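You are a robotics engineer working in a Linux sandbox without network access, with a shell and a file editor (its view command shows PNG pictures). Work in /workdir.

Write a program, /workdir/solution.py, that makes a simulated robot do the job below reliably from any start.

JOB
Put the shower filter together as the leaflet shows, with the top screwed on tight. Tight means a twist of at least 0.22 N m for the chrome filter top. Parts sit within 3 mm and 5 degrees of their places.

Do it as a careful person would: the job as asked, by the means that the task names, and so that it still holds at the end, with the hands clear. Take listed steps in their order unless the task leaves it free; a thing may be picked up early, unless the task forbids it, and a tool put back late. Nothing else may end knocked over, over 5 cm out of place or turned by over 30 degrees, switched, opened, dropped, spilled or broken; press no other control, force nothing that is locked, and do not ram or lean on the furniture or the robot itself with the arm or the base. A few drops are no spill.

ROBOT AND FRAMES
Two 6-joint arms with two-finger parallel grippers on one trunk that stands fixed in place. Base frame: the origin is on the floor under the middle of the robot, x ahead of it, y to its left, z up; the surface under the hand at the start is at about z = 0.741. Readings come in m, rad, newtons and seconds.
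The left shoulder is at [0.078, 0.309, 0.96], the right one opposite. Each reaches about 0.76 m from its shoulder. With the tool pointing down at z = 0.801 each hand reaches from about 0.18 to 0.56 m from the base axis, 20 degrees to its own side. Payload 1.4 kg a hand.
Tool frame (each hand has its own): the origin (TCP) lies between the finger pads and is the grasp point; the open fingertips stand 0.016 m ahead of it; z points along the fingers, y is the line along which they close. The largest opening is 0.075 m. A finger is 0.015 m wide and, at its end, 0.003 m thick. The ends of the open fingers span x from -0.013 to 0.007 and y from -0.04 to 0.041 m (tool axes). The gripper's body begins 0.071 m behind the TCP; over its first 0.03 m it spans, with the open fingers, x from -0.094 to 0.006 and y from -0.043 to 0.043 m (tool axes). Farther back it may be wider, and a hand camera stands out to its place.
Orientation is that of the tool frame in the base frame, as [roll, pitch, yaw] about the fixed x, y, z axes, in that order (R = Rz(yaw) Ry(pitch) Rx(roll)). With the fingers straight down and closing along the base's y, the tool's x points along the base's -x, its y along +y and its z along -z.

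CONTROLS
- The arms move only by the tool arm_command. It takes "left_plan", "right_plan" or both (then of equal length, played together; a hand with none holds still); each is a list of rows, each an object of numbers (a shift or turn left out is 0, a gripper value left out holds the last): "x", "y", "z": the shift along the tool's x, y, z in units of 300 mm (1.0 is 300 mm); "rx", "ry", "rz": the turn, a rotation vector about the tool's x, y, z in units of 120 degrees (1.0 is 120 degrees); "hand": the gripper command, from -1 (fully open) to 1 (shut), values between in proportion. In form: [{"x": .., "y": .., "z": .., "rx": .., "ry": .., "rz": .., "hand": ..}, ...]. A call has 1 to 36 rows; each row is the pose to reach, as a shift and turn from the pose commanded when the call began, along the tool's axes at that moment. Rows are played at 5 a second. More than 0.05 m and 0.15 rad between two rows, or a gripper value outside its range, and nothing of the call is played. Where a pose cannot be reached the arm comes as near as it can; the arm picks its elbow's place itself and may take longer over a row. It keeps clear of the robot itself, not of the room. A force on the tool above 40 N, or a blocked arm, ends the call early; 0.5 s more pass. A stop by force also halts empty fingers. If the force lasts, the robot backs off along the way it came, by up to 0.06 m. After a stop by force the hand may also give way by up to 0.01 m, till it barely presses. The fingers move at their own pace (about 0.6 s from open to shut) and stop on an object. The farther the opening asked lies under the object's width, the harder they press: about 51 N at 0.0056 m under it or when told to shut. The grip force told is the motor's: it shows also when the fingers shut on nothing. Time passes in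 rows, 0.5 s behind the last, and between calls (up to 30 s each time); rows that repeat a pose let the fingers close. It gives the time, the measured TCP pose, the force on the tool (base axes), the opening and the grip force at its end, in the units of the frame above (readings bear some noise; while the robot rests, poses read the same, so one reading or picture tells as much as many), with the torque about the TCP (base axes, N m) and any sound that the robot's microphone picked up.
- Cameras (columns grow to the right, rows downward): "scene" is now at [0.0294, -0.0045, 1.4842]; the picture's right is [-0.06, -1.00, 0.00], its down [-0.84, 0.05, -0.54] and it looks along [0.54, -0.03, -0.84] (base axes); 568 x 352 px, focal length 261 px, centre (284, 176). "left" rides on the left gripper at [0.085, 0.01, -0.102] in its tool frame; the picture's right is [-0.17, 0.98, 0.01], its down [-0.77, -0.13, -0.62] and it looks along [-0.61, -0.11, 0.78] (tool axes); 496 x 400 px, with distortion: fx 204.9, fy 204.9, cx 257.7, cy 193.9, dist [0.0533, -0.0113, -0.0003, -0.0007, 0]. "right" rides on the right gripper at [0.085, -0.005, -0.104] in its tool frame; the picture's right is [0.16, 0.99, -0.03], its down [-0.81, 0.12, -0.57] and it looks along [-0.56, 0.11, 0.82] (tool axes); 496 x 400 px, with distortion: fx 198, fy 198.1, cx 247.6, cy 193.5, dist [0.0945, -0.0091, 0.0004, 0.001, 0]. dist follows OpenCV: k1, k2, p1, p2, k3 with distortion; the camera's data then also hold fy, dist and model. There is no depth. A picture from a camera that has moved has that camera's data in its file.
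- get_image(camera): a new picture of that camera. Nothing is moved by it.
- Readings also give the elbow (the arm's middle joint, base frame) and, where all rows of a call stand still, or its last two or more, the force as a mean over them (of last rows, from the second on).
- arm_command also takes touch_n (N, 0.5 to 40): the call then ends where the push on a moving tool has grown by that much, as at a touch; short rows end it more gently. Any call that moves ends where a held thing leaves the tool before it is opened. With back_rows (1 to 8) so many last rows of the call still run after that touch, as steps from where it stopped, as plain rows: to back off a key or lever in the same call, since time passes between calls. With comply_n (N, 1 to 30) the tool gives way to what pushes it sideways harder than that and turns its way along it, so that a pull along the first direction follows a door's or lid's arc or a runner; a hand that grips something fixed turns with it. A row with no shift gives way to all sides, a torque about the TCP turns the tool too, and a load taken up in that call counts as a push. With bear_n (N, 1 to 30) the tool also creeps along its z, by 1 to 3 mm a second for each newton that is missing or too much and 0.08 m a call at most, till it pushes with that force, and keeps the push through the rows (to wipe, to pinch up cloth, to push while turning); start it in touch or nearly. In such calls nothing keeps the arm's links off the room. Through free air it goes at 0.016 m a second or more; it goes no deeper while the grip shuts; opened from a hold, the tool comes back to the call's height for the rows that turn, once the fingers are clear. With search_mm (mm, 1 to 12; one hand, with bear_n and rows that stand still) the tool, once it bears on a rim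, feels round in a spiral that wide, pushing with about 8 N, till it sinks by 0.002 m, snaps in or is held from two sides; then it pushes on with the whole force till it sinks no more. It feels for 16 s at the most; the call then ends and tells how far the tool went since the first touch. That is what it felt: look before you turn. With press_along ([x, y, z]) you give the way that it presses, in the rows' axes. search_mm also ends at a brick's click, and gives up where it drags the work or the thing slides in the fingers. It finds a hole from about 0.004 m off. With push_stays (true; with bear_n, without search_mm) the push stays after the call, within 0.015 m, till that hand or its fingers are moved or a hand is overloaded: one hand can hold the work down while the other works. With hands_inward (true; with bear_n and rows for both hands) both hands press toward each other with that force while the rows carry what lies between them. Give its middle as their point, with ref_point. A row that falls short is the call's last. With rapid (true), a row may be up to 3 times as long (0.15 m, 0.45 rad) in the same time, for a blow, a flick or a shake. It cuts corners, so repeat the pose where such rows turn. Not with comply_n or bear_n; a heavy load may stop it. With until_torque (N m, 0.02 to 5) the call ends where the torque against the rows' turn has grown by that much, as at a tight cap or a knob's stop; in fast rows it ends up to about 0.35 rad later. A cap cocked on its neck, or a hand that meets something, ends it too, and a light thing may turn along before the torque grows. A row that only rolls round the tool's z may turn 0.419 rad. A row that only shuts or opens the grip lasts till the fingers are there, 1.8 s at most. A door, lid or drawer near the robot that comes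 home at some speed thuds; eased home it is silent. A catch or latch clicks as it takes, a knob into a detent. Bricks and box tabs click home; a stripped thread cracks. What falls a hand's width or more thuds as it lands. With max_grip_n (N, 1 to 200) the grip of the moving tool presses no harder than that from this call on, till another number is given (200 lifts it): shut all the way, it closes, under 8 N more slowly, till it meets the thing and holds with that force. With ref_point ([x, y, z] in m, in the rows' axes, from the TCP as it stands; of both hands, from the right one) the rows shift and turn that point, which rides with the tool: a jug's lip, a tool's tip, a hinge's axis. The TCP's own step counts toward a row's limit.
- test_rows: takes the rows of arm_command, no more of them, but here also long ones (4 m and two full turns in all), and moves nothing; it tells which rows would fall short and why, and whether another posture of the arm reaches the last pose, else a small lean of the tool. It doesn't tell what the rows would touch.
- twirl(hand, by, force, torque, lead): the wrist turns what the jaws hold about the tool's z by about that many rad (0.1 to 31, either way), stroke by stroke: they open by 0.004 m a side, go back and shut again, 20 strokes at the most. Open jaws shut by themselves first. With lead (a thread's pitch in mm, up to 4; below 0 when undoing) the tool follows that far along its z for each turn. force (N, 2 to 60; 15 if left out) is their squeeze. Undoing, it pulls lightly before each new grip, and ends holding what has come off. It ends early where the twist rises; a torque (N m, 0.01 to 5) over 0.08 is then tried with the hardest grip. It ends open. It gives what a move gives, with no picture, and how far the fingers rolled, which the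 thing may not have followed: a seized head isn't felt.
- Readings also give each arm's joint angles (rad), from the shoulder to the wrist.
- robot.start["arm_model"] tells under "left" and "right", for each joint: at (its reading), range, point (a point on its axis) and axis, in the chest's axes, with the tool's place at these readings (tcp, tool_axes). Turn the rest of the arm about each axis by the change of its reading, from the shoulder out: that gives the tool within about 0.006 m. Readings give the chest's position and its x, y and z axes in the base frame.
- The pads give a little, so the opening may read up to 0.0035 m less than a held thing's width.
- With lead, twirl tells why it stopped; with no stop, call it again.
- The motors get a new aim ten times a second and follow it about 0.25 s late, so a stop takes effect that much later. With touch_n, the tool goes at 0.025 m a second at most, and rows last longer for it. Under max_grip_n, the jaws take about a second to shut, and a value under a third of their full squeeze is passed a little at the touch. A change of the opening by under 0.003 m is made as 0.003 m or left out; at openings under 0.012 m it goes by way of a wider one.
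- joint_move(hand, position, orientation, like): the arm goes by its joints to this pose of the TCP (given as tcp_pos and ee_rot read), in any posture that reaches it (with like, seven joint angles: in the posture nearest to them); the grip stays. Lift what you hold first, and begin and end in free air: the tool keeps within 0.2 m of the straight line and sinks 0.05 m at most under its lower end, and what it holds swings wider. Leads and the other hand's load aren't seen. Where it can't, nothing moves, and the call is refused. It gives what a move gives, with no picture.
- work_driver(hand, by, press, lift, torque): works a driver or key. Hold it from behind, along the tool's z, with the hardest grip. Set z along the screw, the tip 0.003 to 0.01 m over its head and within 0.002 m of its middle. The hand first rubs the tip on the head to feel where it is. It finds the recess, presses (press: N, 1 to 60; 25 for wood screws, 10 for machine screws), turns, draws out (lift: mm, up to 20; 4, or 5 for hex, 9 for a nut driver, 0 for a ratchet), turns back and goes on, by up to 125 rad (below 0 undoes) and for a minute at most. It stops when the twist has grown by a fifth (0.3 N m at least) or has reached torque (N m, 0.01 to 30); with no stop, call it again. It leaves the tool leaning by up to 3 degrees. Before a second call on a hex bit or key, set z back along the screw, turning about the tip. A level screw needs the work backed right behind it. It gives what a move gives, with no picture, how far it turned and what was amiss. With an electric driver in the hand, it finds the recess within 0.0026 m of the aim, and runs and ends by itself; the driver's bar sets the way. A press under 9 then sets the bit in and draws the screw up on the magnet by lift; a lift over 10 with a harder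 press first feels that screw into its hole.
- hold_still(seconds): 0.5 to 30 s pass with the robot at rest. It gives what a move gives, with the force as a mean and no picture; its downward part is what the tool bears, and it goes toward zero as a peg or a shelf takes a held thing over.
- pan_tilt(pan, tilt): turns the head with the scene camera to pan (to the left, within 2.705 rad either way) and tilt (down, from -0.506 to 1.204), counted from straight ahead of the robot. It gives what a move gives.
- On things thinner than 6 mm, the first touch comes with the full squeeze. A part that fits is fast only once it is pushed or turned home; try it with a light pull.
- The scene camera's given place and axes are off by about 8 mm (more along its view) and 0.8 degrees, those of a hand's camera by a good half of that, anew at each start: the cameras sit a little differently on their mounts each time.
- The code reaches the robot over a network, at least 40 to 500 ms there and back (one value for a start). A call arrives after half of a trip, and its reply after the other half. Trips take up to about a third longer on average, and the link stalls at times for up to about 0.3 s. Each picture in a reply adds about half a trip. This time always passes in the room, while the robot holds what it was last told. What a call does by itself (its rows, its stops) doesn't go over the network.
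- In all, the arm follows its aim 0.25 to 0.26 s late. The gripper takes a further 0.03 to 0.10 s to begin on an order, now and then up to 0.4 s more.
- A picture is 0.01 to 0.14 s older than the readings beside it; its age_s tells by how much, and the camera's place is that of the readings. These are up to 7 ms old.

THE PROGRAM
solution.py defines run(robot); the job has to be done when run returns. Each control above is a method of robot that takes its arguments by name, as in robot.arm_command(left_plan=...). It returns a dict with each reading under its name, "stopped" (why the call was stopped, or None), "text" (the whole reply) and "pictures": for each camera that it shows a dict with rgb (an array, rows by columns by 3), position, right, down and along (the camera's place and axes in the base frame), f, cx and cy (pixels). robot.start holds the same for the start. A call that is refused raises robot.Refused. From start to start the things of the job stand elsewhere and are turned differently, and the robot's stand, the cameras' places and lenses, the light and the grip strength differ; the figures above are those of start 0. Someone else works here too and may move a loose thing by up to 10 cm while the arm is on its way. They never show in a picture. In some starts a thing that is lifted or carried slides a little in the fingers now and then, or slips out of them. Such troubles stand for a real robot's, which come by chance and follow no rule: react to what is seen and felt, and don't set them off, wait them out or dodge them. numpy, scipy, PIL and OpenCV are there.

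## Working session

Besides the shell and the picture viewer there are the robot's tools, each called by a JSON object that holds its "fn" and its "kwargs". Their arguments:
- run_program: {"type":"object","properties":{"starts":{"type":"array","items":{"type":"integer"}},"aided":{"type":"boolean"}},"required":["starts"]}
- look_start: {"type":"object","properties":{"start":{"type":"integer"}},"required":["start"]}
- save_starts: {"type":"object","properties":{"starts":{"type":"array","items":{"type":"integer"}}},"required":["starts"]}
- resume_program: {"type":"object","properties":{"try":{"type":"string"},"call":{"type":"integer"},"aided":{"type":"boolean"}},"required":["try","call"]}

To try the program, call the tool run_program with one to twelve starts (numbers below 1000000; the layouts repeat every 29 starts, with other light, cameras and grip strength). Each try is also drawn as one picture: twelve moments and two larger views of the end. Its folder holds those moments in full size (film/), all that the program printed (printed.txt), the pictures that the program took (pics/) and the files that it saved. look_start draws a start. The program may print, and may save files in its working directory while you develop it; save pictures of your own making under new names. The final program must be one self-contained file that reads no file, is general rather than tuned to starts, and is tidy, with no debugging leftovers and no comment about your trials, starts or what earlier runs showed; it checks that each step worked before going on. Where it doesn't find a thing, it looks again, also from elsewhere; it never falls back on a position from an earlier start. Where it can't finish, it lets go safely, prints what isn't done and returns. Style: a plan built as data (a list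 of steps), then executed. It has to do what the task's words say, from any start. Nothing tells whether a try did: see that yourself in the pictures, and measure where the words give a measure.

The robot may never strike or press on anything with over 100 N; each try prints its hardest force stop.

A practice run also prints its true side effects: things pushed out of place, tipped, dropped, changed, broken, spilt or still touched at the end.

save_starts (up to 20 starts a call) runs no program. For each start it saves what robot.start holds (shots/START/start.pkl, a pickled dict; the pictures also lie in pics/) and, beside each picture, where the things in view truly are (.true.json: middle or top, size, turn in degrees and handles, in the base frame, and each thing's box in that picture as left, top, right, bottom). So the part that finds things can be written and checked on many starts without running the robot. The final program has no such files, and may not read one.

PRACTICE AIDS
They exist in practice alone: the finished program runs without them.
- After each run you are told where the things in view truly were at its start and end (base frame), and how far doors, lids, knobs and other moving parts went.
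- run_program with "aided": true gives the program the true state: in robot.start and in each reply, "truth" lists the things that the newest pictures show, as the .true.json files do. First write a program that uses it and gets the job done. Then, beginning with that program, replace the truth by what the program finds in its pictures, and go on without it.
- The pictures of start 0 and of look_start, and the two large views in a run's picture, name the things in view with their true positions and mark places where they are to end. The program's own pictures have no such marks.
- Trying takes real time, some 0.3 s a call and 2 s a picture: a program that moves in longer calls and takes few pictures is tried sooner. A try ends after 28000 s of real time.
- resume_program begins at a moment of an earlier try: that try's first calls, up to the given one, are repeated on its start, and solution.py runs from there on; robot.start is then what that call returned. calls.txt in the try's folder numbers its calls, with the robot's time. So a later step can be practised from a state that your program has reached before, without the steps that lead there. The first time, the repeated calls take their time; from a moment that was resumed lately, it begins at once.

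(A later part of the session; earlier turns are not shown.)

```bash
cd /workdir && cat src/d_*.py src/e_*.py
```

```text
# ---------------------------------------------------------------- the leaflet

# Places on the card, in mm right and up from the washer drawn in panel 2, and inks as shares of the paper's white.
CARD_PAPER = [(178, 88), (38, -144), (138, -144), (-44, 26), (34, 20), (122, 10), (202, 14)]
CARD_MARKS = [((-9, -3), "washer"), ((9, -3), "washer"), ((26, 59), "washer"), ((214, -130), "carbon")]
CARD_PANELS = [[(79, 5), (104, 59)], [(156, 16), (182, 59)], [(235, 19), (260, 59)]]
CARD_INKS = {"washer": (0.2, 0.32, 0.65), "mineral": (0.8, 0.4, 0.2), "cotton": (0.92, 0.92, 0.9),
             "carbon": (0.15, 0.15, 0.15), "paper": (1, 1, 1)}
CARD_LEAN, CARD_WASHER_HEIGHT = 0.52, 0.167


def cartridge_order(picture):
    """The cartridges of panels 3 to 5, or None where the card can't be read in this picture."""
    around = cv2.medianBlur(np.uint8(picture.image), 21)
    red, green, blue = np.moveaxis((picture.image + 10) / (around + 10.0), -1, 0)
    bluish = cv2.dilate(np.uint8((blue > 1.35 * red) & (blue > 1.15 * green)), np.ones((3, 5)))
    places = np.array(CARD_PAPER + [place for place, _ in CARD_MARKS] + sum(CARD_PANELS, [])) * MM
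    places = np.c_[np.zeros(len(places)), -places[:, 0], places[:, 1]]
    stances = np.array([places @ (turn(yaw * UP) @ turn([0, CARD_LEAN, 0])).T * size + nudge
                        for yaw in np.arange(-0.6, 0.6, 0.025) for size in np.arange(0.84, 1.17, 0.015)
                        for nudge in patch(3 * MM, 3 * MM, UPRIGHT[1], UP)])
    misfit = dict.fromkeys(itertools.permutations(CARTRIDGES), np.inf)
    for blob in cv2.connectedComponentsWithStats(bluish)[3][1:]:
        ray = picture.axes @ np.r_[(blob - picture.centre) / picture.focal, 1]
        washer = picture.eye + ray * (NOMINAL_TABLE + CARD_WASHER_HEIGHT - picture.eye[2]) / min(ray[2], -0.05)
        colours = sample(picture.image, picture.project(washer + stances))
        colours /= np.median(colours[:, :len(CARD_PAPER)], axis=1, keepdims=True) + 1
        for order in misfit:
            inks = ["paper"] * len(CARD_PAPER) + [ink for _, ink in CARD_MARKS] + list(np.repeat(order, 2))
            wrong = length(colours - [CARD_INKS[ink] for ink in inks]).clip(0, 0.7) ** 2
            misfit[order] = min(misfit[order], wrong.sum(1).min())
    best, second = sorted(misfit, key=misfit.get)[:2]
    return best if misfit[best] < 0.7 and misfit[second] > misfit[best] + 0.6 else None


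# ---------------------------------------------------------------- the arms

JOINTS = [0, 1, 3, 4, 5, 6]                             # the third of the seven readings is no joint
JOINT_MARGIN = np.array([0.05, 0.05, 0.25, 0.05, 0.05, 0.05])
JOINT_STIFFNESS = np.array([80.0, 80, 80, 10, 10, 10])  # N m / rad
JOINT_FRICTION = np.array([3, 18, 11, 7, 5, 5]) / 1000  # rad that a joint stays behind its command
WIDE = 0.075
STAND_FRONT, STAND_TOP = 0.167, 0.875

# How an arm differs from its readings: joint offsets, shift of its base, sag of four joints, seat of its camera.
OFFSETS, SHIFT, SAG, MOUNT = slice(0, 6), slice(6, 9), slice(9, 13), slice(13, 19)
FLAW_GUESS = np.r_[np.zeros(9), -0.035, 0.06, -0.07, -0.07, np.zeros(6)]
FLAW_DOUBT = np.r_[0.02, 0.03, 0.03, 0.05, 0.05, 0.06, [0.012] * 3, 0.02, [0.05] * 3, [0.0007] * 3, [0.004] * 3]
USUAL_LEVERS = np.array([-0.42, -0.22, 0, 0])

# One finger's outline as its camera sees it (tool axes, y from the pad), and the samples on each stretch of it.
FINGER = MM * np.array([[9.1, 20.2, -49.3], [8.1, 6.5, -14.1], [7.2, 2.3, 12.9], [7.2, 0, 14.2],
                        [-4.8, 0, 15.1], [-21.6, 0, -6.2], [-42.1, 0, -38.8]])
FINGER_SAMPLES = (12, 8, 2, 5, 8, 8)
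FINGER_ROOT = MM * np.array([[9, 27, -64], [9, 30, -90], [-60, 0, -70]])
JAW_MIDDLE = MM * np.array([0, 0.6, 0])
FINGERTIPS = MM * np.array([1, 0.6, 14.7])
PALM = MM * np.array(list(itertools.product((-94, -60, -25, 9), (-60, -30, 0, 30, 60), (-65, -110))), float)
CAMERA_BOX = MM * np.array(list(itertools.product((-24, 0, 24), (-24, 0, 24), (3, -22))), float)


def both_fingers(points, opening):
    return [(points + [0, opening / 2, 0]) * [1, side, 1] + JAW_MIDDLE for side in (1, -1)]


def finger_outlines(opening):
    points, tangents = [], []
    for side, corners in zip((1, -1), both_fingers(FINGER, opening)):
        for a, b, count in zip(corners, corners[1:], FINGER_SAMPLES):
            points.append(a + (np.arange(count)[:, None] + 0.5) / count * (b - a))
            tangents.append(np.tile(side * unit(b - a), (count, 1)))
    return np.vstack(points), np.vstack(tangents)


def lean_around(axis):
    """How the tool leans when this line, given in its axes, is upright."""
    return np.arctan2(-axis[0], -axis[2])


class Load:
    """A part in the fingers, with its pose in the tool's axes."""

    def __init__(self, name, width, *poses):
        self.name, self.width = name, width
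        self.squash = 1.0  # its size in the grip, as a share of its own
        self.note(*poses)

    def note(self, base, axes, place, tool):
        self.base, self.axes = (base - place) @ tool, tool.T @ axes

    @property
    def lean(self):
        return lean_around(self.axes[:, 2])

    def centre(self):
        """The closing pads bring it to their middle and square it up between them."""
        self.base[1] = JAW_MIDDLE[1]
        self.axes = turn(np.cross(self.axes[:, 2], unit(self.axes[:, 2] * [1, 0, 1]))) @ self.axes

    def pose(self, place, tool):
        return place + tool @ self.base, tool @ self.axes


class Arm:
    """One arm. Poses given to it and by it are true ones; joint angles are as the motors read them."""

    def __init__(self, robot, hand):
        self.robot, self.hand = robot, hand
        self.side = 1 if hand == "left" else -1
        model, chest = robot.start["arm_model"][hand], np.array(robot.start["chest position"])
        self.zero = np.array(model["at"])[JOINTS]
        self.limits = np.array(model["range"])[JOINTS].T + [JOINT_MARGIN, -JOINT_MARGIN]
        self.pivots = np.array(model["point"])[JOINTS] + chest
        self.hinges = unit(np.array(model["axis"])[JOINTS])
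        self.zero_pose = np.array(model["tcp"]) + chest, frame(model["tool_axes"])
        self.flaws = FLAW_GUESS.copy()
        self.play = np.zeros(6)  # what the latest picture shows of the joints beyond those flaws
        self.told_mount = self.mount = self.white = None
        self.trim = np.zeros(3)  # what is added to a command against the joints' friction
        self.load = None
        self.take(robot.start)
        self.command = self.chain(self.joints)[:2]

    def take(self, reply):
        pose = reply[self.hand + "_tcp_pos"], Rotation.from_euler("xyz", reply[self.hand + "_ee_rot"]).as_matrix()
        self.joints = self.solve(*pose, np.array(reply[self.hand + "_joint angles"])[JOINTS], free=True)[0]
        self.opening = reply[self.hand + "_opening"]
        self.torque = np.array(reply[self.hand + "_torque"])

    # kinematics

    def chain(self, joints):
        """The tool's place and axes, then each joint's axis and a point on it."""
        rotation, shift, hinges, pivots = np.eye(3), np.zeros(3), [], []
        for hinge, pivot, angle in zip(self.hinges, self.pivots, joints - self.zero):
            hinges.append(rotation @ hinge)
            pivots.append(rotation @ pivot + shift)
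            rotation = rotation @ turn(hinge * angle)
            shift = pivots[-1] - rotation @ pivot
        return rotation @ self.zero_pose[0] + shift, rotation @ self.zero_pose[1], np.array(hinges), np.array(pivots)

    def levers(self, joints):
        """How far the tool rises for each radian of each joint."""
        place, _, hinges, pivots = self.chain(joints)
        return np.cross(hinges, place - pivots)[:, 2]

    def solve(self, place, axes, joints, free=False):
        """The joint angles nearest to a pose, and whether they reach it; at a limit, the axes give way."""
        low, high = (-np.inf, np.inf) if free else self.limits
        for _ in range(40):
            at, facing, hinges, pivots = self.chain(joints)
            error = np.r_[place - at, 0.05 * turn_vector(axes @ facing.T)]
            slope = np.c_[np.cross(hinges, at - pivots), 0.05 * hinges]
            for _ in range(3):
                step = np.linalg.solve(slope @ slope.T + (2e-5 + 0.02 * length(error)) * np.eye(6), slope @ error)
                slope[(joints <= low) & (step < 0) | (joints >= high) & (step > 0)] = 0
            if abs(step).max() < 2e-5:
                break
            joints = (joints + step * min(1, 0.4 / abs(step).max())).clip(low, high)
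        return joints, length(error) < 0.2 * MM

    def sag_levers(self, joints):
        return self.levers(joints)[1:5] - USUAL_LEVERS

    def misreading(self, joints):
        return self.flaws[OFFSETS] + self.play + np.r_[0, self.flaws[SAG] * self.sag_levers(joints), 0]

    def true_chain(self, joints):
        place, axes, hinges, pivots = self.chain(joints + self.misreading(joints))
        return place + self.flaws[SHIFT], axes, hinges, pivots + self.flaws[SHIFT]

    def pose(self):
        return self.true_chain(self.joints)[:2]

    def heading(self, place):
        """The direction in which this arm stretches out to a place."""
        x, y, _ = place - self.pivots[0]
        return np.arctan2(y, x)

    def posture(self, place, axes):
        """The readings nearest to a true pose, and whether they reach it."""
        joints = self.solve(place, axes, np.array([self.heading(place), 0.6, 1.5, 0.5, 1.57, 0]))[0]
        for _ in range(3):
            read, true = self.chain(joints), self.true_chain(joints)
            joints, reached = self.solve(read[0] + place - true[0], axes @ true[1].T @ read[1], joints)
        return joints, reached

    def reaches(self, place, axes):
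        """Whether the hand gets to a pose, clear of the robot's own stand."""
        joints, reached = self.posture(place, axes)
        place, axes = self.chain(joints)[:2]
        x, _, z = (place + self.hull(WIDE) @ axes.T).T
        return reached and not ((x < STAND_FRONT) & (z < STAND_TOP)).any()

    def camera(self, place, axes):
        shift, twist = self.flaws[MOUNT].reshape(2, 3)
        return place + axes @ (turn(twist) @ self.mount[0] + shift), axes @ turn(twist) @ self.mount[1]

    def hull(self, opening):
        """Points on the fingers, the palm and the camera, in tool axes."""
        return np.vstack([finger_outlines(opening)[0], *both_fingers(FINGER_ROOT, opening), PALM,
                          self.mount[0] + CAMERA_BOX @ self.mount[1].T])

    # seeing

    def photograph(self):
        """A picture from the hand, placed where the camera truly is."""
        picture = Picture(self.robot.get_image(camera=self.hand)["pictures"][self.hand])
        if self.mount is None:
            self.white = picture.white
            self.find_mount(picture)
        picture.white = self.white
        axes = picture.axes @ self.told_mount[1].T
        self.joints = self.solve(picture.eye - axes @ self.told_mount[0], axes, self.joints, free=True)[0]
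        picture.eye, picture.axes = self.camera(*self.pose())
        self.hide_in(picture)
        return picture

    def hide_in(self, picture):
        place, axes = self.pose()
        for piece in (FINGER[1:], np.vstack([FINGER[[0, 1, -1]], FINGER_ROOT])):
            for finger in both_fingers(piece, self.opening):
                picture.hide(place + finger @ axes.T)
        picture.hide(place + PALM @ axes.T)

    def find_mount(self, picture):
        """Measure how the camera sits on the hand from the outline of the open fingers."""
        place, axes = self.chain(self.joints)[:2]
        self.told_mount = (picture.eye - place) @ axes, axes.T @ picture.axes
        points, tangents = finger_outlines(self.opening)
        move = picture.fit_points(place + points @ axes.T, tangents @ axes.T, picture.eye,
                                  np.diag(np.repeat([0.008, 0.016], 3)), (12, 8, 4, 2, 1.5, 1.5), -np.ones(3) / 3)[0]
        back = turn(-move[3:])
        self.mount = (picture.eye - back @ move[:3] - place) @ axes, axes.T @ back @ picture.axes

    # moving

    def send(self, poses, opening=None, **options):
        """Play poses, given as the motors read them."""
        for first in range(0, len(poses), 36):
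            rows, (origin, facing) = [], self.command
            for place, axes in poses[first:first + 36]:
                values = np.r_[(place - origin) @ facing / 0.3, turn_vector(facing.T @ axes) / np.radians(120)]
                rows.append(dict(zip(("x", "y", "z", "rx", "ry", "rz"), values.tolist())))
                if opening is not None:
                    rows[-1]["hand"] = float(np.clip(1 - 2 * opening / WIDE, -1, 1))
            reply = self.robot.arm_command(**{self.hand + "_plan": rows}, **options)
            self.take(reply)
            stopped = reply["stopped"] or "out of reach" in reply["text"] and "a pose is out of reach"
            self.command = self.chain(self.joints)[:2] if stopped else (place, axes)
            if self.load and self.opening < self.load.width - 6 * MM:
                stopped, self.load = f"the {self.load.name} slipped out of the fingers", None
            if stopped:
                raise Setback(stopped)

    def follow(self, postures, pace=0.025, rest=1):
        """Go through postures, at most pace metres a row."""
        poses, (origin, facing) = [], self.command
        for joints in postures:
            place, axes = self.chain(joints)[:2]
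            twist = turn_vector(facing.T @ axes)
            rows = int(max(length(place - origin) / pace, length(twist) / 0.14)) + 1
            poses += [(origin + (place - origin) * share, facing @ turn(twist * share))
                      for share in np.arange(1, rows + 1) / rows]
            origin, facing = place, axes
        self.send(poses + poses[-1:] * rest)

    def move(self, place, axes, pace=0.01):
        self.follow([self.posture(place + self.trim, axes)[0]], pace)

    def add_trim(self, change):
        self.trim = (self.trim + change).clip(-0.016, 0.016)

    def reach(self, place, axes, within=1.5 * MM, tries=1, pace=0.008):
        """Move to a pose, taking up what the soft joints fall short by; gives what is still missing."""
        for _ in range(tries):
            self.move(place, axes, pace)
            missing = place - self.pose()[0]
            self.add_trim(0.85 * missing)
            if (abs(missing) < within).all():
                break
        return missing

    def swoop(self, place, axes):
        """Come down to a pose from above and aside, so that friction holds each joint back the same way each time."""
        aside = turn(self.heading(place) * UP)[:, 1]
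        path = [(30, 12), (30, 12), (22, 7), (15, 2.5), (7.5, 0), (0, 0)]
        path = [place + self.trim + (up * UP + out * aside) * MM for up, out in path]
        self.follow([self.posture(point, axes)[0] for point in path], pace=0.02)

    def sink(self, depth, pace):
        """Go on straight down from the commanded pose."""
        place, axes = self.true_chain(self.joints + self.lag())[:2]
        self.follow([self.posture(place - depth * UP, axes)[0]], pace)

    def rise(self, height):
        """Go straight up, with each joint's friction taken up first."""
        place, axes = self.pose()
        goal = self.posture(place + height * UP, axes)[0]
        lead = JOINT_FRICTION * ((goal - self.joints) / 0.005).clip(-1, 1)
        self.follow([self.joints + lead, goal + lead], pace=0.008)

    def bearing(self, joints, force):
        """The posture to command for the tool to stay in this one and press straight down with a force."""
        return joints - force * self.levers(joints) / JOINT_STIFFNESS

    def lag(self):
        """How far each joint is behind its command."""
        return self.solve(*self.command, self.joints, free=True)[0] - self.joints

    def roll(self, place, axes, angle, force=0):
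        """From a pose, turn the tool about its z while pressing down with a force; gives the new axes."""
        way = [axes @ turn(by * UP) for by in np.linspace(0, angle, 2 + int(abs(angle) / 0.13))[1:]]
        self.follow([self.bearing(self.posture(place, turned)[0], force) for turned in way], pace=0.008, rest=0)
        return way[-1]

    def twist(self):
        """The torque that the tool exerts about its z."""
        return -self.torque @ self.chain(self.joints)[1][:, 2]

    def relax(self):
        """Stop pressing on whatever the hand bears on."""
        with suppress(Setback):
            self.follow([self.joints], pace=0.008)

    def open(self, opening=WIDE):
        self.load = None
        self.send([self.command] * 3, opening)

    def shut(self, squeeze):
        """Close gently, as fast fingers can shoot a round part away, and then squeeze."""
        self.send([self.command] * 5, 0, max_grip_n=min(squeeze, 6))
        for _ in range(5):
            before = self.opening
            self.send([self.command] * 2)
            if abs(self.opening - before) < 0.4 * MM:
                break
        self.send([self.command] * 2, 0, max_grip_n=squeeze)

    def rest_pose(self):
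        return np.array([0.27, self.side * 0.42, 0.97]), tool_axes(self.side * 0.5, 0.15)

    def reset(self):
        """Go to the rest pose by the joints, which also makes the commanded pose known."""
        place, axes = self.rest_pose()
        try:
            self.take(self.robot.joint_move(hand=self.hand, position=place.tolist(),
                                            orientation=Rotation.from_matrix(axes).as_euler("xyz").tolist()))
            self.command = place, axes
        except self.robot.Refused:
            self.move(place, axes, pace=0.025)
```

```bash
cd /workdir && cat src/f_*.py src/h_*.py
```

```text
# ---------------------------------------------------------------- what is where

TILE = 0.05
TILES = np.array([(x, y, 0) for x in np.arange(0.26, 0.69, TILE) for y in np.arange(-0.5, 0.51, TILE)])
TRAY_FLOOR, TRAY_RIM = 6.2 * MM, 13.1 * MM
ARM_REACH = 0.64    # over the table, from the shoulder
SLACK = 0.008       # how far from its known place a part may show
JOINT_PLAY = 0.003  # rad, anew in each picture
KEPT = [0, 1, 2, 3, 4]  # a round part's turn about its own axis tells nothing


@dataclass(eq=False)
class Spot:
    """Where a part stands or lies until something moves it."""
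    base: np.ndarray
    axes: np.ndarray
    level: float  # its likely height over the table
    doubt: float  # of that height
    seen: int = 0  # in so many pictures

    @property
    def tilt(self):
        return tilt_of(self.axes)


class Sighting:
    """A match, kept in the camera's axes."""

    def __init__(self, spot, part, match, picture, scale):
        self.spot, self.trust = spot, 1.0
        ray = (match.base - picture.eye) @ picture.axes
        plumb, askew = (UP, 1) if spot.tilt else (match.axes[:, 2], 0.015)
        self.ray, self.axis = ray / scale, plumb @ picture.axes
        pixel = length(ray) / picture.focal[0]
        stretch = ray * (0.004 + (0.6 if part.tint else 0.2) * pixel / (part.shape.radius * MM))
        both = block_diag(picture.axes, picture.axes)
        self.noise = both.T @ match.spread @ both + block_diag(
            np.outer(stretch, stretch) + (0.4 * pixel) ** 2 * UPRIGHT, askew ** 2 * UPRIGHT)


class World:
    """The parts' places and size, the table's height and the arms' flaws, all fitted to the pictures so far."""

    def __init__(self, arms):
        self.arms, self.parts = arms, dict(PARTS)
        self.scale, self.table = 1.02, NOMINAL_TABLE
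        self.spots, self.views = {}, []

    def size(self, nominal):
        return nominal * self.scale * MM

    def new_spot(self, name, base, axes=UPRIGHT):
        """The foot stands on the table. The others start in trays, but once moved may be anywhere."""
        if tilt_of(axes) > 0.11:
            spot = Spot(base, axes, self.size(self.parts[name].shape.drop(tilt_of(axes))), 6 * MM)
        elif name != "foot" and any(name in sightings for _, _, sightings in self.views):
            spot = Spot(base, UPRIGHT, TRAY_FLOOR, 6 * MM)
        else:
            spot = Spot(base, UPRIGHT, {"foot": 0, "washer": TRAY_RIM}.get(name, TRAY_FLOOR), 0.5 * MM)
        self.spots[name] = spot

    def obstacles(self, but=None):
        """The parts as upright cylinders around them: the middle of the upper face, and the radius."""
        for name, spot in self.spots.items():
            if name != but:
                points = spot.base + self.size(self.parts[name].shape.hull) @ spot.axes.T
                middle = points[:, :2].mean(0)
                yield np.r_[middle, points[:, 2].max()], length(points[:, :2] - middle).max()

    def room(self, points, but=None):
        """The least distance of these points from the parts."""
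        return min((np.maximum(length((points - top)[:, :2]) - radius, points[:, 2] - top[2]).min()
                    for top, radius in self.obstacles(but)), default=1)

    def headroom(self, points):
        """How far these points could sink before one of them comes near a part or a tray."""
        floor = np.full(len(points), self.table + TRAY_RIM)
        for top, radius in self.obstacles():
            floor = np.maximum(floor, top[2] * (length((points - top)[:, :2]) < radius + 0.018))
        return (points[:, 2] - floor).min()

    def look(self, arm, wanted=()):
        """Take a picture and learn from it. Gives the names of the parts in it, and the picture.

        Wanted parts that aren't where they were are sought all over the table.
        """
        picture, sightings = arm.photograph(), {}
        for other in self.arms:
            if other is not arm and picture.shows(other.pose()[0]):
                other.hide_in(picture)
        if arm.load:
            self.check_load(arm, picture)
        clear = picture.clear.copy()
        earlier = sum(view[0] is arm for view in self.views)
        slack = max(0.032 / (1 + earlier), SLACK)
        for name, part in self.parts.items():
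            match = self.track(name, picture, slack, arm)
            if not match and name in wanted:
                match = self.scan(name, [picture], slack, 0.75)
            if match:
                picture.hide(part.shape.outline(match.base, match.axes, self.scale, picture.eye)[0])
                if not sightings:
                    self.views.append((arm, arm.joints, sightings))
                sightings[name] = Sighting(self.spots[name], part, match, picture, self.scale)
                self.spots[name].seen += 1
                if earlier < 2:
                    self.adjust(picture)
        if sightings:
            self.adjust(picture)
        picture.clear = clear
        return set(sightings), picture

    def track(self, name, picture, slack, arm):
        """The match of a part that is still where it was, or None."""
        part, spot = self.parts[name], self.spots.get(name)
        if not spot or not picture.shows(spot.base):
            return None
        enough = 0.35 if part.tint else 0.55
        if spot.tilt or part.mark and length(spot.base - arm.pose()[0]) < 0.07:  # in its own shade or the hand's
            part, enough = part.colourless(), 0.45
        poses = [(spot.base, turn(yaw * UP) @ spot.axes) for yaw in ((-0.1, 0, 0.1) if spot.tilt else (0,))]
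        match = picture.search(part, self.scale, poses, 1.5 * slack, slack)
        if spot.tilt and match.merit > enough:
            spot.axes = match.axes
        return match if match.merit > enough else None

    def resting(self, name, match, slack):
        """Whether a match has the part in reach on the table or a tray, and not inside another part."""
        shape, tilt = self.parts[name].shape, tilt_of(match.axes)
        height = match.base[2] - self.size(shape.drop(tilt)) - self.table
        apart = self.room(match.base[None], name) > (-5 * MM if name == "washer" else self.size(shape.radius) / 3)
        near = min(length((match.base - arm.pivots[0])[:2]) for arm in self.arms) < ARM_REACH
        return apart and near and abs(height - TRAY_FLOOR) < 0.012 + slack

    def scan(self, name, pictures, slack, enough):
        """Seek a standing part all over the table and note where it is; gives its match, or None."""
        best, tiles = None, TILES + (self.table + TRAY_FLOOR) * UP
        for picture in pictures:
            poses = [(tile, UPRIGHT) for tile in tiles if picture.shows(tile) and unit(picture.eye - tile)[2] > 0.4]
            match = poses and picture.search(self.parts[name], self.scale, poses, TILE / 2, slack)
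            if match and self.resting(name, match, slack + SLACK):
                merit = match.merit * (1 if match.shown > 0.75 and tilt_of(match.axes) < 0.1 + 2 * slack else 0.7)
                if merit > enough:
                    best, enough = match, merit
        if best:
            self.new_spot(name, best.base)
        return best

    def changes(self, before, after):
        """The few places on the table where two pictures from the head differ most."""
        change = np.log((after.image + 20) / (before.image + 20))
        change = length(cv2.GaussianBlur(change, (0, 0), 1.2) - cv2.GaussianBlur(change, (0, 0), 30))
        places = np.array([(x, y, self.table + 0.025)
                           for x in np.arange(0.2, 0.72, 0.01) for y in np.arange(-0.48, 0.48, 0.01)])
        strength = sample(cv2.GaussianBlur(change, (0, 0), 5), after.project(places))
        for _ in range(3):
            place = places[strength.argmax()]
            if strength.max() > 0.09:
                yield place
            strength[length(places - place) < 0.06] = 0

    def identify(self, name, place, pictures):
        """A part's likeliest pose near a place, however it lies: its mean merit in the pictures, and its best match."""
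        part, leads, found = replace(self.parts[name], tumbled=True), [], []
        middle = self.size(np.average([z for _, z in part.shape.rings], weights=[r for r, _ in part.shape.rings]))
        for picture, tilt in itertools.product(pictures, np.radians(range(0, part.most_tilt + 1, 10))):
            yaws = np.linspace(0, 2 * np.pi, 1 + int(36 * np.sin(tilt)), endpoint=False)
            stances = [turn(yaw * UP) @ turn([0, tilt, 0]) for yaw in yaws]
            height = self.table + self.size(part.shape.drop(tilt) + 3)
            poses = [(np.r_[place[:2] - middle * axes[:2, 2], height], axes) for axes in stances]
            leads.append(picture.search(part, self.scale, poses, 0.035, 0))
        for lead in sorted(leads, key=lambda lead: -lead.merit * self.resting(name, lead, SLACK))[:12]:
            matches = [picture.search(part, self.scale, [(lead.base, lead.axes)], SLACK, SLACK) for picture in pictures]
            merits = [match.merit * self.resting(name, match, SLACK / 2) for match in matches]
            found.append((np.mean(merits), matches[np.argmax(merits)]))
        return max(found, key=lambda entry: entry[0], default=(0, None))

    def hide(self, names, picture):
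        for name, spot in self.spots.items():
            if name in names and picture.shows(spot.base):
                picture.hide(self.parts[name].shape.outline(spot.base, spot.axes, self.scale, picture.eye)[0])

    def check_load(self, arm, picture):
        """Measure how the load sits in the fingers: it can slide along the pads, mostly down, and swing."""
        load, (place, tool), clear = arm.load, arm.pose(), picture.clear.copy()
        part, scale = self.parts[load.name].colourless(), self.scale * load.squash
        pivot, (base, axes) = place - 5 * MM * tool[:, 0], load.pose(place, tool)
        if not part.shape.solids:  # the stack shows through it, and from close by drowns its lower rim
            if self.room(base[None]) < 0.01:
                return
            self.hide(["foot"], picture)
        doubt = block_diag(0.15 * MM * tool.T, tool.T * [[0.002], [0.01], [0.002]])
        doubt[4, :3] = np.cross(doubt[4, 3:], base - pivot)
        down = unit(np.cross(tool[:, 1], np.cross(tool[:, 1], UP)))
        shifts, leads = patch(16 * MM, MM, np.cross(down, tool[:, 1]), down) + 7 * MM * down, []
        for angle in 0.05 * (np.arange(-16, 17) if part.shape.solids else np.arange(-3, 4)):
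            swing = turn(angle * tool[:, 1])
            swung = pivot + swing @ (base - pivot)
            merits = picture.merit(part, swung, swing @ axes, scale, shifts) - length(shifts * [15, 15, 5])
            leads.append((merits.max() - 0.2 * abs(angle), swung + shifts[merits.argmax()], swing @ axes))
        stayed, moved = (picture.best_fit(part, scale, some, doubt) for some in ([(1, base, axes)], leads))
        margin = 0.12 + min(length(moved.axes[:, 2] - axes[:, 2]), 0.2)
        match = moved if moved.merit > stayed.merit + margin else stayed
        if match.merit > 0.45:
            load.note(match.base, match.axes, place, tool)
        picture.clear = clear
        if part.shape.solids:
            picture.hide(part.shape.outline(*load.pose(place, tool), scale, picture.eye)[0])

    def load_from_aside(self, arm, picture):
        """Where the base of an arm's load is, as the other hand's picture shows it."""
        load, (base, axes) = arm.load, arm.load.pose(*arm.pose())
        part, across = PARTS[load.name].colourless(), unit(np.cross(UP, base - picture.eye))
        if load.name == "washer":  # a finger hides most of its outline
            shifts, disc = patch(12 * MM, 0.4 * MM, across, UP), patch(26, 2.5) + part.shape.height / 2 * UP
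            points = base + self.size(disc[length(disc) < part.shape.radius + 1]) @ axes.T
            return base + shifts[sample(picture.blueness(), picture.project(points + shifts[:, None])).sum(1).argmax()]
        if part.crispness > 0.6:
            match = picture.search(part, self.scale, [(base + z * MM * UP, axes) for z in range(-6, 7, 2)], 7 * MM, 0)
            return match.base if match.merit > 0.25 else base
        self.hide(["foot"], picture)  # a faint outline is only shifted, as it would take on any edges near it
        shifts = patch(6 * MM, 0.5 * MM, across, UP)
        return base + shifts[(picture.merit(part, base, axes, self.scale, shifts) - 35 * length(shifts)).argmax()]

    def equations(self, arm, joints, sightings, columns):
        """For one picture: what its sightings miss by, how that changes with the unknowns, and their noise."""
        place, axes, hinges, pivots = arm.true_chain(joints)
        eye, facing = arm.camera(place, axes)
        both, levers = block_diag(facing, facing)[KEPT], arm.sag_levers(joints)[:, None]
        misses, slopes, noises = [], np.zeros((len(sightings), 5, columns[None].stop)), []
        for slope, sighting in zip(slopes, sightings.values()):
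            ray = facing @ sighting.ray
            base = eye + self.scale * ray
            by_joint = np.c_[np.cross(hinges, base - pivots), hinges]
            by_mount = np.block([[axes.T, 0 * axes], [np.cross(axes.T, base - place), axes.T]])
            slope[:, columns[arm]] = np.vstack([by_joint, np.eye(3, 6), levers * by_joint[1:5], by_mount]).T[KEPT]
            slope[:3, columns[sighting.spot]] = -UPRIGHT
            slope[:3, columns[None].start] = ray
            misses.append(np.r_[sighting.spot.base - base, levelling(facing @ sighting.axis)][KEPT])
            noises.append(both @ sighting.noise @ both.T / sighting.trust)
        return np.concatenate(misses), np.vstack(slopes), noises

    def adjust(self, picture):
        """Refit everything by robust least squares, and put the latest picture's camera in its place."""
        spots = list(dict.fromkeys(s.spot for _, _, sightings in self.views for s in sightings.values()))
        ends = np.cumsum([0] + [len(FLAW_GUESS)] * len(self.arms) + [3] * len(spots) + [2])
        columns = {key: slice(a, b) for key, a, b in zip([*self.arms, *spots, None], ends, ends[1:])}
        unknown = np.eye(ends[-1])
        for arm in self.arms:
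            arm.play = np.zeros(6)
        for _ in range(3):
            priors = [(unknown[-2], 1.02 - self.scale, 0.05), (unknown[-1], NOMINAL_TABLE - self.table, 0.006)]
            for arm in self.arms:
                priors += zip(unknown[columns[arm]], FLAW_GUESS - arm.flaws, FLAW_DOUBT)
            for spot in spots:
                miss = self.table + spot.level - spot.base[2]
                priors.append((unknown[columns[spot]][2] - unknown[-1], miss, spot.doubt))
            slope, miss, doubt = map(np.array, zip(*priors))
            normal, pull, pictures = slope.T / doubt ** 2 @ slope, slope.T / doubt ** 2 @ miss, []
            for arm, joints, sightings in self.views:
                miss, slope, noises = self.equations(arm, joints, sightings, columns)
                by_play = slope[:, columns[arm]][:, OFFSETS] * JOINT_PLAY
                weight = np.linalg.inv(block_diag(*noises) + by_play @ by_play.T)
                normal, pull = normal + slope.T @ weight @ slope, pull + slope.T @ weight @ miss
                pictures.append((sightings, miss, slope, noises, weight))
            change = np.linalg.solve(normal, pull)
            for sightings, miss, slope, noises, weight in pictures:
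                strain = weight @ (miss - slope @ change)
                for sighting, noise, own in zip(sightings.values(), noises, strain.reshape(-1, 5)):
                    sighting.trust = 1 / (1 + (own @ noise @ own / sighting.trust / 15) ** 2)
            for each in self.arms:
                each.flaws = each.flaws + change[columns[each]]
            for spot in spots:
                spot.base = spot.base + change[columns[spot]]
            self.scale, self.table = self.scale + change[-2], self.table + change[-1]
        arm.play = JOINT_PLAY * by_play.T @ strain
        picture.eye, picture.axes = arm.camera(*arm.pose())


# ---------------------------------------------------------------- the plan

PLAN = [
    ("get the arms ready", Job.prepare),
    ("read the leaflet", Job.read_leaflet),
    ("find the parts", Job.survey),
    ("stand the foot where both hands reach it", Job.place_foot),
    ("put in the washer", Job.add, 2),
    ("put on the first cartridge", Job.add, 3),
    ("put on the second cartridge", Job.add, 4),
    ("put on the third cartridge", Job.add, 5),
    ("put on the shell", Job.add, 6),
    ("put on the top", Job.add, 7),
    ("run the top down its thread", Job.run_down),
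    ("tighten the top", Job.tighten),
    ("stand the filter on the table", Job.set_down),
    ("take the hands away", Job.withdraw),
]
TRIES = 8


def carry_out(job, what, action, *details):
    for attempt in range(TRIES):
        job.setbacks = attempt
        try:
            if attempt:
                job.recover()
            action(job, *details)
            return True
        except (Setback, job.robot.Refused) as trouble:
            print(f"{what}: {trouble}")
    return False


def run(robot):
    job = Job(robot)
    for index, step in enumerate(PLAN):
        if not carry_out(job, *step):
            carry_out(job, "let go", Job.recover)
            carry_out(job, *PLAN[-1])
            print("Not done:", "; ".join(what for what, *_ in PLAN[index:]))
            return
    print("The filter is together and its top is tight.")
```

```bash
cd /workdir && sed -n 1,290p src/g_*.py
```

```text
# ---------------------------------------------------------------- the job

# Where the left hand looks from (the right one mirrors it): x, y, z, heading, lean.
LOOKOUTS = [(0.39, 0.20, 0.97, -0.15, 0.05), (0.42, 0.08, 0.94, 0.45, 0.15),
            (0.44, 0.31, 0.94, -0.70, 0.10), (0.35, 0.14, 0.93, -0.30, 0.35)]
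FAR_LOOKOUTS = [(0.30, 0.08, 0.97, -0.7, 0.0), (0.33, 0.36, 0.97, 0.2, 0.0), (0.50, 0.15, 0.93, -0.3, 0.3)]
# How a hand looks at one place: swing from the arm's heading, lean.
CLOSE_VIEWS = [(-0.8, 0.35), (0, 0), (0.8, 0.35), (0, 0.55), (0.5, 0.55), (-0.5, 0.55), (0.8, 0), (-0.8, 0)]
MOST_LEAN = (-0.55, 0.85)  # before the palm or the camera meets the table
GRIP_LEANS = (*MOST_LEAN, -0.3, 0, 0.2, 0.35, 0.5, 0.65)
LEAN_COSTS = [(-3.2, 140), (-0.55, 13), (0.05, 8), (0.35, 0), (0.85, 4), (3.2, 120)]  # once the part is upright
WORK_SPOTS = [(0.325, 0), (0.31, 0), (0.31, 0.03), (0.31, -0.03), (0.29, 0)]
SPARE_SPOTS = [(0.31, 0.15), (0.325, 0.11), (0.31, 0.2), (0.28, 0.2), (0.27, 0.26), (0.31, -0.15)]
CLEARANCE = 0.026     # over things on the way, most of which a rising arm lags by
FINGER_ROOM = 0.016   # how much wider than a part the fingers open
STROKE = 3.0          # rad
PRESS = 20            # N on the top, so that the foot doesn't turn along on the table
SNUG = 0.17           # N m as read, more than it takes to turn the top freely
TILT = 0.72           # of the filter between the two hands
TIGHT = 0.5           # N m as read, of which up to 0.15 is the wrist's own friction
WRISTS_STIFFNESS = 6  # N m / rad, one hand against the other


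class Job:
    def __init__(self, robot):
        self.robot = robot
        self.left, self.right = self.arms = Arm(robot, "left"), Arm(robot, "right")
        self.busy = self.left  # the arm that may be over the table
        self.world = World(self.arms)
        self.panels = {2: "washer", 6: "shell", 7: "top"}
        self.levels = {}  # of the parts that are on the foot, mm over its base
        self.setbacks = 0  # in the present step
        self.before = None  # the table as the head saw it before this step
        self.last_touch = None  # where a part was last taken up or put down

    # getting about

    def other(self, arm):
        return self.right if arm is self.left else self.left

    def travel(self, arm, place, axes):
        """Go to a pose, over whatever is on the way, with the other arm out of the way."""
        self.park(self.other(arm))
        self.busy = arm
        self.cross(arm, place, axes)

    def park(self, arm):
        if length(arm.pose()[0] - arm.rest_pose()[0]) > 0.06:
            try:
                self.cross(arm, *arm.rest_pose())
            except Setback:
                arm.reset()
                raise

    def cross(self, arm, place, axes):
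        """Swing an arm to a pose, clear of what stands on the way; a load is carried low."""
        hull, origin, goal = arm.hull(arm.opening), arm.pose()[0], arm.posture(place, axes)[0]
        if arm.load:
            around = self.world.size(self.world.parts[arm.load.name].shape.hull)
            hull = np.vstack([hull, arm.load.base + around @ arm.load.axes.T])
        steps = np.arange(2 + int(max(length(place - origin) / 0.022, abs(goal - arm.joints).max() / 0.13)))
        way = [arm.true_chain(joints)[:2] for joints in np.linspace(arm.joints, goal, len(steps))]
        needed = np.array([at[2] + CLEARANCE - self.world.headroom(at + hull @ tool.T) for at, tool in way])
        heights = (needed - 0.03 * (abs(steps - steps[:, None]) - 1).clip(0)).max(1)
        heights = heights.clip(min(origin[2], place[2]) if arm.load else [max(at[2], place[2]) for at, _ in way])
        arm.follow([arm.posture(np.r_[at[:2], z], tool)[0] for (at, tool), z in zip(way, heights)] + [goal])
        arm.trim = np.array([0, 0, -4 * MM])

    def glance(self, arm, place, axes, wanted=()):
        """Look from a pose; gives the picture with the known parts left out."""
        self.travel(arm, place, axes)
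        picture = self.world.look(arm, wanted)[1]
        self.world.hide(PARTS, picture)
        return picture

    def search(self, names, lookouts, thorough=False):
        """Look for parts from one place after another, until they are found or, if thorough, from all."""
        arms, pictures = sorted(self.arms, key=lambda arm: arm is not self.busy), []
        for arm, (x, y, z, heading, lean) in itertools.product(arms, lookouts):
            missing = [name for name in names if name not in self.world.spots]
            if missing or thorough:
                pose = np.array([x, arm.side * y, z]), tool_axes(arm.side * heading, lean)
                pictures.append(self.glance(arm, *pose, missing))
        return pictures

    def overview(self):
        for arm in self.arms:
            self.park(arm)
        return Picture(self.robot.get_image(camera="scene")["pictures"]["scene"])

    def take_stock(self):
        if not self.setbacks:
            self.before, self.last_touch = self.overview(), None

    def likely_places(self):
        """Where a part may be that went astray in this step."""
        if self.last_touch is not None:
            yield self.last_touch
        if self.before is not None:
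            yield from self.world.changes(self.before, self.overview())

    def views_of(self, place, wanted=()):
        """Pictures of a place on the table from three sides."""
        arm = min(self.arms, key=lambda arm: length(place - arm.pivots[0]))
        stances = [tool_axes(arm.heading(place) + swing, lean) for swing, lean in CLOSE_VIEWS]
        poses = [(np.r_[place[:2], self.world.table + 0.025] - axes @ [0.035, 0, 0.135], axes) for axes in stances]
        return [self.glance(arm, *pose, wanted) for pose in [pose for pose in poses if arm.reaches(*pose)][:3]]

    def trace(self, name):
        """Find a part that was dropped, moved or turned over."""
        enough, best = 0.4, None
        for place in self.likely_places():
            merit, match = self.world.identify(name, place, self.views_of(place))
            if merit > enough:
                enough, best = merit, match
            if merit > 0.75:
                break
        if best:
            self.world.new_spot(name, best.base, best.axes)

    def spot(self, name):
        """Where a part is; if that isn't known, it is sought."""
        spots = self.world.spots
        if name not in spots:
            self.trace(name)
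        pictures = self.search([name], LOOKOUTS[:3]) + self.search([name], FAR_LOOKOUTS)
        if name not in spots and not self.world.scan(name, pictures, SLACK, 0.45):
            raise Setback(f"the {name} is nowhere to be seen")
        return spots[name]

    def watch(self, arm, name):
        """Look at a part that should be before the hand; it is a setback if it has gone from there."""
        before = self.world.spots[name].base
        seen, picture = self.world.look(arm, [name])
        if name not in seen:
            self.last_touch = self.world.spots.pop(name).base
        if name not in seen or length(self.world.spots[name].base - before) > 0.015:
            raise Setback(f"the {name} is no longer where it was")
        return picture

    # handling one part

    def holder(self, name):
        return next((arm for arm in self.arms if arm.load and arm.load.name == name), None)

    def opening_for(self, name):
        return np.clip(self.world.size(self.world.parts[name].width) + FINGER_ROOM, 0.05, WIDE)

    def grip_place(self, name, axes):
        """Where the tool has to be to grip a part with these axes."""
        spot, level = self.world.spots[name], self.world.parts[name].fingertips
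        if name == "washer" and spot.base[2] < self.world.table + TRAY_RIM - 3.5 * MM:
            level = -1  # it is off its ribs, so the fingertips have to graze what it lies on
        elif name != "washer" and self.setbacks > 1:
            level += 3  # clear of a tray's rim
        corner = 6 * abs(axes[2, 0])  # a leaning fingertip's corner is this much lower than its middle
        under = 9 * min(1 - spot.axes[2, 2], 1)  # the axis of a part that lies
        return spot.base + (level * spot.axes[:, 2] + (corner - under) * UP) * MM - axes @ FINGERTIPS

    def choose_grip(self, name):
        """The arm and tool axes that reach a part, square to it and with room around the hand."""
        spot, choices = self.spot(name), []
        favourite = 0.7 * np.sin(2 * self.setbacks)  # what failed isn't tried in the same way
        for arm, swing, lean in itertools.product(self.arms, np.arange(-1.8, 1.9, 0.2), GRIP_LEANS):
            axes = tool_axes(arm.heading(spot.base) + swing, lean)
            place, axis = self.grip_place(name, axes), spot.axes[:, 2] @ axes
            room = self.world.room(place + arm.hull(self.opening_for(name)) @ axes.T, but=name)
            cost = (max(0, 12 - room / MM) + 2 * abs(swing - favourite) + 10 * length(spot.base - arm.pivots[0])
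                    + 60 * abs(axis[1]) + np.interp(lean_around(axis), *zip(*LEAN_COSTS)))
            choices.append((cost, arm, place, axes))
        for _, arm, place, axes in sorted(choices, key=lambda choice: choice[0]):
            beyond = 0.012 * unit(place - arm.pivots[0])
            if all(arm.reaches(place + shift, axes) for shift in (0, beyond, beyond + 0.05 * UP)):
                return arm, axes
        raise Setback(f"the {name} is out of reach")

    def close_in(self, arm, place, axes):
        """Bring the open fingers around something, the last of the way in a step of its own."""
        away = arm.pose()[0] - place
        if length(away) > 10 * MM:
            arm.reach(place + 6 * MM * unit(away), axes)
        if length(away) > 2 * MM and length(arm.reach(place, axes, within=1.2 * MM, tries=3)) > 6 * MM:
            raise Setback(f"something is in the way of the {arm.hand} fingers")

    def grip(self, arm, width, squeeze):
        """Shut the fingers on something of this nominal width."""
        arm.shut(squeeze)
        if not -6 * MM < arm.opening - self.world.size(width) < 3 * MM:
            raise Setback(f"the {arm.hand} fingers didn't get the hold they should")

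    def lift(self, name):
        """Grip a part and lift it a little; gives the arm that has it."""
        arm, axes = self.choose_grip(name)
        part, spot = self.world.parts[name], self.world.spots[name]
        top = spot.base[2] + self.world.size(part.shape.hull @ spot.axes[2]).max()
        over = (top - (self.grip_place(name, axes) + axes @ FINGERTIPS)[2] + 2 * MM) * UP
        self.travel(arm, self.grip_place(name, axes) + over + 0.035 * UP + 0.03 * unit(axes[:, 0] * [1, 1, 0]), axes)
        self.watch(arm, name)
        arm.reach(self.grip_place(name, axes) + over + 0.008 * UP, axes, 3 * MM, tries=2)
        self.watch(arm, name)
        arm.open(self.opening_for(name))
        self.close_in(arm, self.grip_place(name, axes), axes)
        self.watch(arm, name)
        self.grip(arm, part.width, part.squeeze)
        spot = self.world.spots.pop(name)
        load = arm.load = Load(name, arm.opening, spot.base, spot.axes, *arm.pose())
        load.centre()
        self.last_touch = spot.base
        if name == "washer":  # the rubber gives, which would make it seem farther off than it is
            picture, (base, stance) = arm.photograph(), load.pose(*arm.pose())
            match = picture.search(part, self.world.scale, [(base, stance)], 3 * MM, 4 * MM)
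            load.squash = np.clip(length(base - picture.eye) / length(match.base - picture.eye), 0.95, 1)
        arm.rise(0.02)
        self.world.look(arm)
        return arm

    def pick(self, name):
        """Gives an arm that has this part in a grip fit to hold it upright; a fallen part is stood up first."""
        for _ in range(4):
            arm = self.holder(name) or self.lift(name)
            if 0.1 < arm.load.lean < 0.8:
                return arm
            self.put(arm, SPARE_SPOTS)
        raise Setback(f"the {name} won't stand")

    def upright_at(self, arm, base):
        """The tool's pose that stands its load there, as nearly upright as the hand can lean."""
        axes = tool_axes(arm.heading(base), np.mean(MOST_LEAN))
        change = levelling(axes @ arm.load.axes[:, 2])
        leeway = 0.2 if -arm.load.base @ arm.load.axes[:, 2] > 0.05 else 0  # a high grip can lean farther
        tilt = max(length(change) - np.ptp(MOST_LEAN) / 2 - leeway, 0)
        axes = turn(change - tilt * unit(change)) @ axes
        drop = self.world.size(self.world.parts[arm.load.name].shape.drop(tilt))
        return base + drop * UP - axes @ arm.load.base, axes

    def let_go(self, arm):
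        """Open the fingers; where a rim around them is in the way, come up out of it first."""
        width = arm.opening
        arm.relax()
        arm.open()
        if arm.opening < WIDE - 10 * MM:
            arm.open(width + 2 * MM)
            arm.rise(0.01)
            arm.open()

    def put(self, arm, places):
        """Put the load down on the first of some places that is free and in reach."""
        base = max((np.array([x, arm.side * y, self.world.table]) for x, y in places), key=lambda base: (
            arm.reaches(*self.upright_at(arm, base)), min(self.world.room(base[None]), 0.06)))
        self.travel(arm, *self.upright_at(arm, base + 0.025 * UP))
        self.world.look(arm)
        arm.reach(*self.upright_at(arm, base + 0.01 * UP), 3 * MM, tries=3)
        arm.move(*self.upright_at(arm, base - 0.004 * UP), pace=0.003)
        self.let_go(arm)
        self.last_touch = base

    def stand(self, arm):
        """Put the foot where both hands reach it, and see that it stays."""
        self.put(arm, WORK_SPOTS)
        self.world.new_spot("foot", self.last_touch)
        self.inspect("foot")

    def stand_up_filter(self):
        if self.spot("foot").tilt:
            self.put(self.lift("foot"), WORK_SPOTS + SPARE_SPOTS)
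            raise Setback("the filter had fallen over")

    def inspect(self, name):
        """Look at a part from its side."""
        base, arm = self.spot(name).base, self.busy
        heading = np.clip(arm.heading(base) - 0.25 * arm.side, -1.3, 1.3)
        place, axes = base + turn(heading * UP) @ [-0.065, 0, 0.095], tool_axes(heading, 0.5)
        self.travel(arm, place if arm.reaches(place, axes) else place + 0.03 * UP, axes)
        return self.watch(arm, name)

    # building the stack

    def on_rod(self, level):
        spot = self.spot("foot")
        if spot.tilt:
            self.last_touch = self.world.spots.pop("foot").base
            raise Setback("the foot doesn't stand")
        return spot.base + self.world.size(level) * UP

    def seat(self, name):
        """The level at which a part comes to rest."""
        below = [level + PARTS[other].shape.height for other, level in self.levels.items() if other != name]
        if name == "top":
            return TOP_LOOSE
        return min(below) if name == "shell" else max(below, default=CUP_FLOOR)
```

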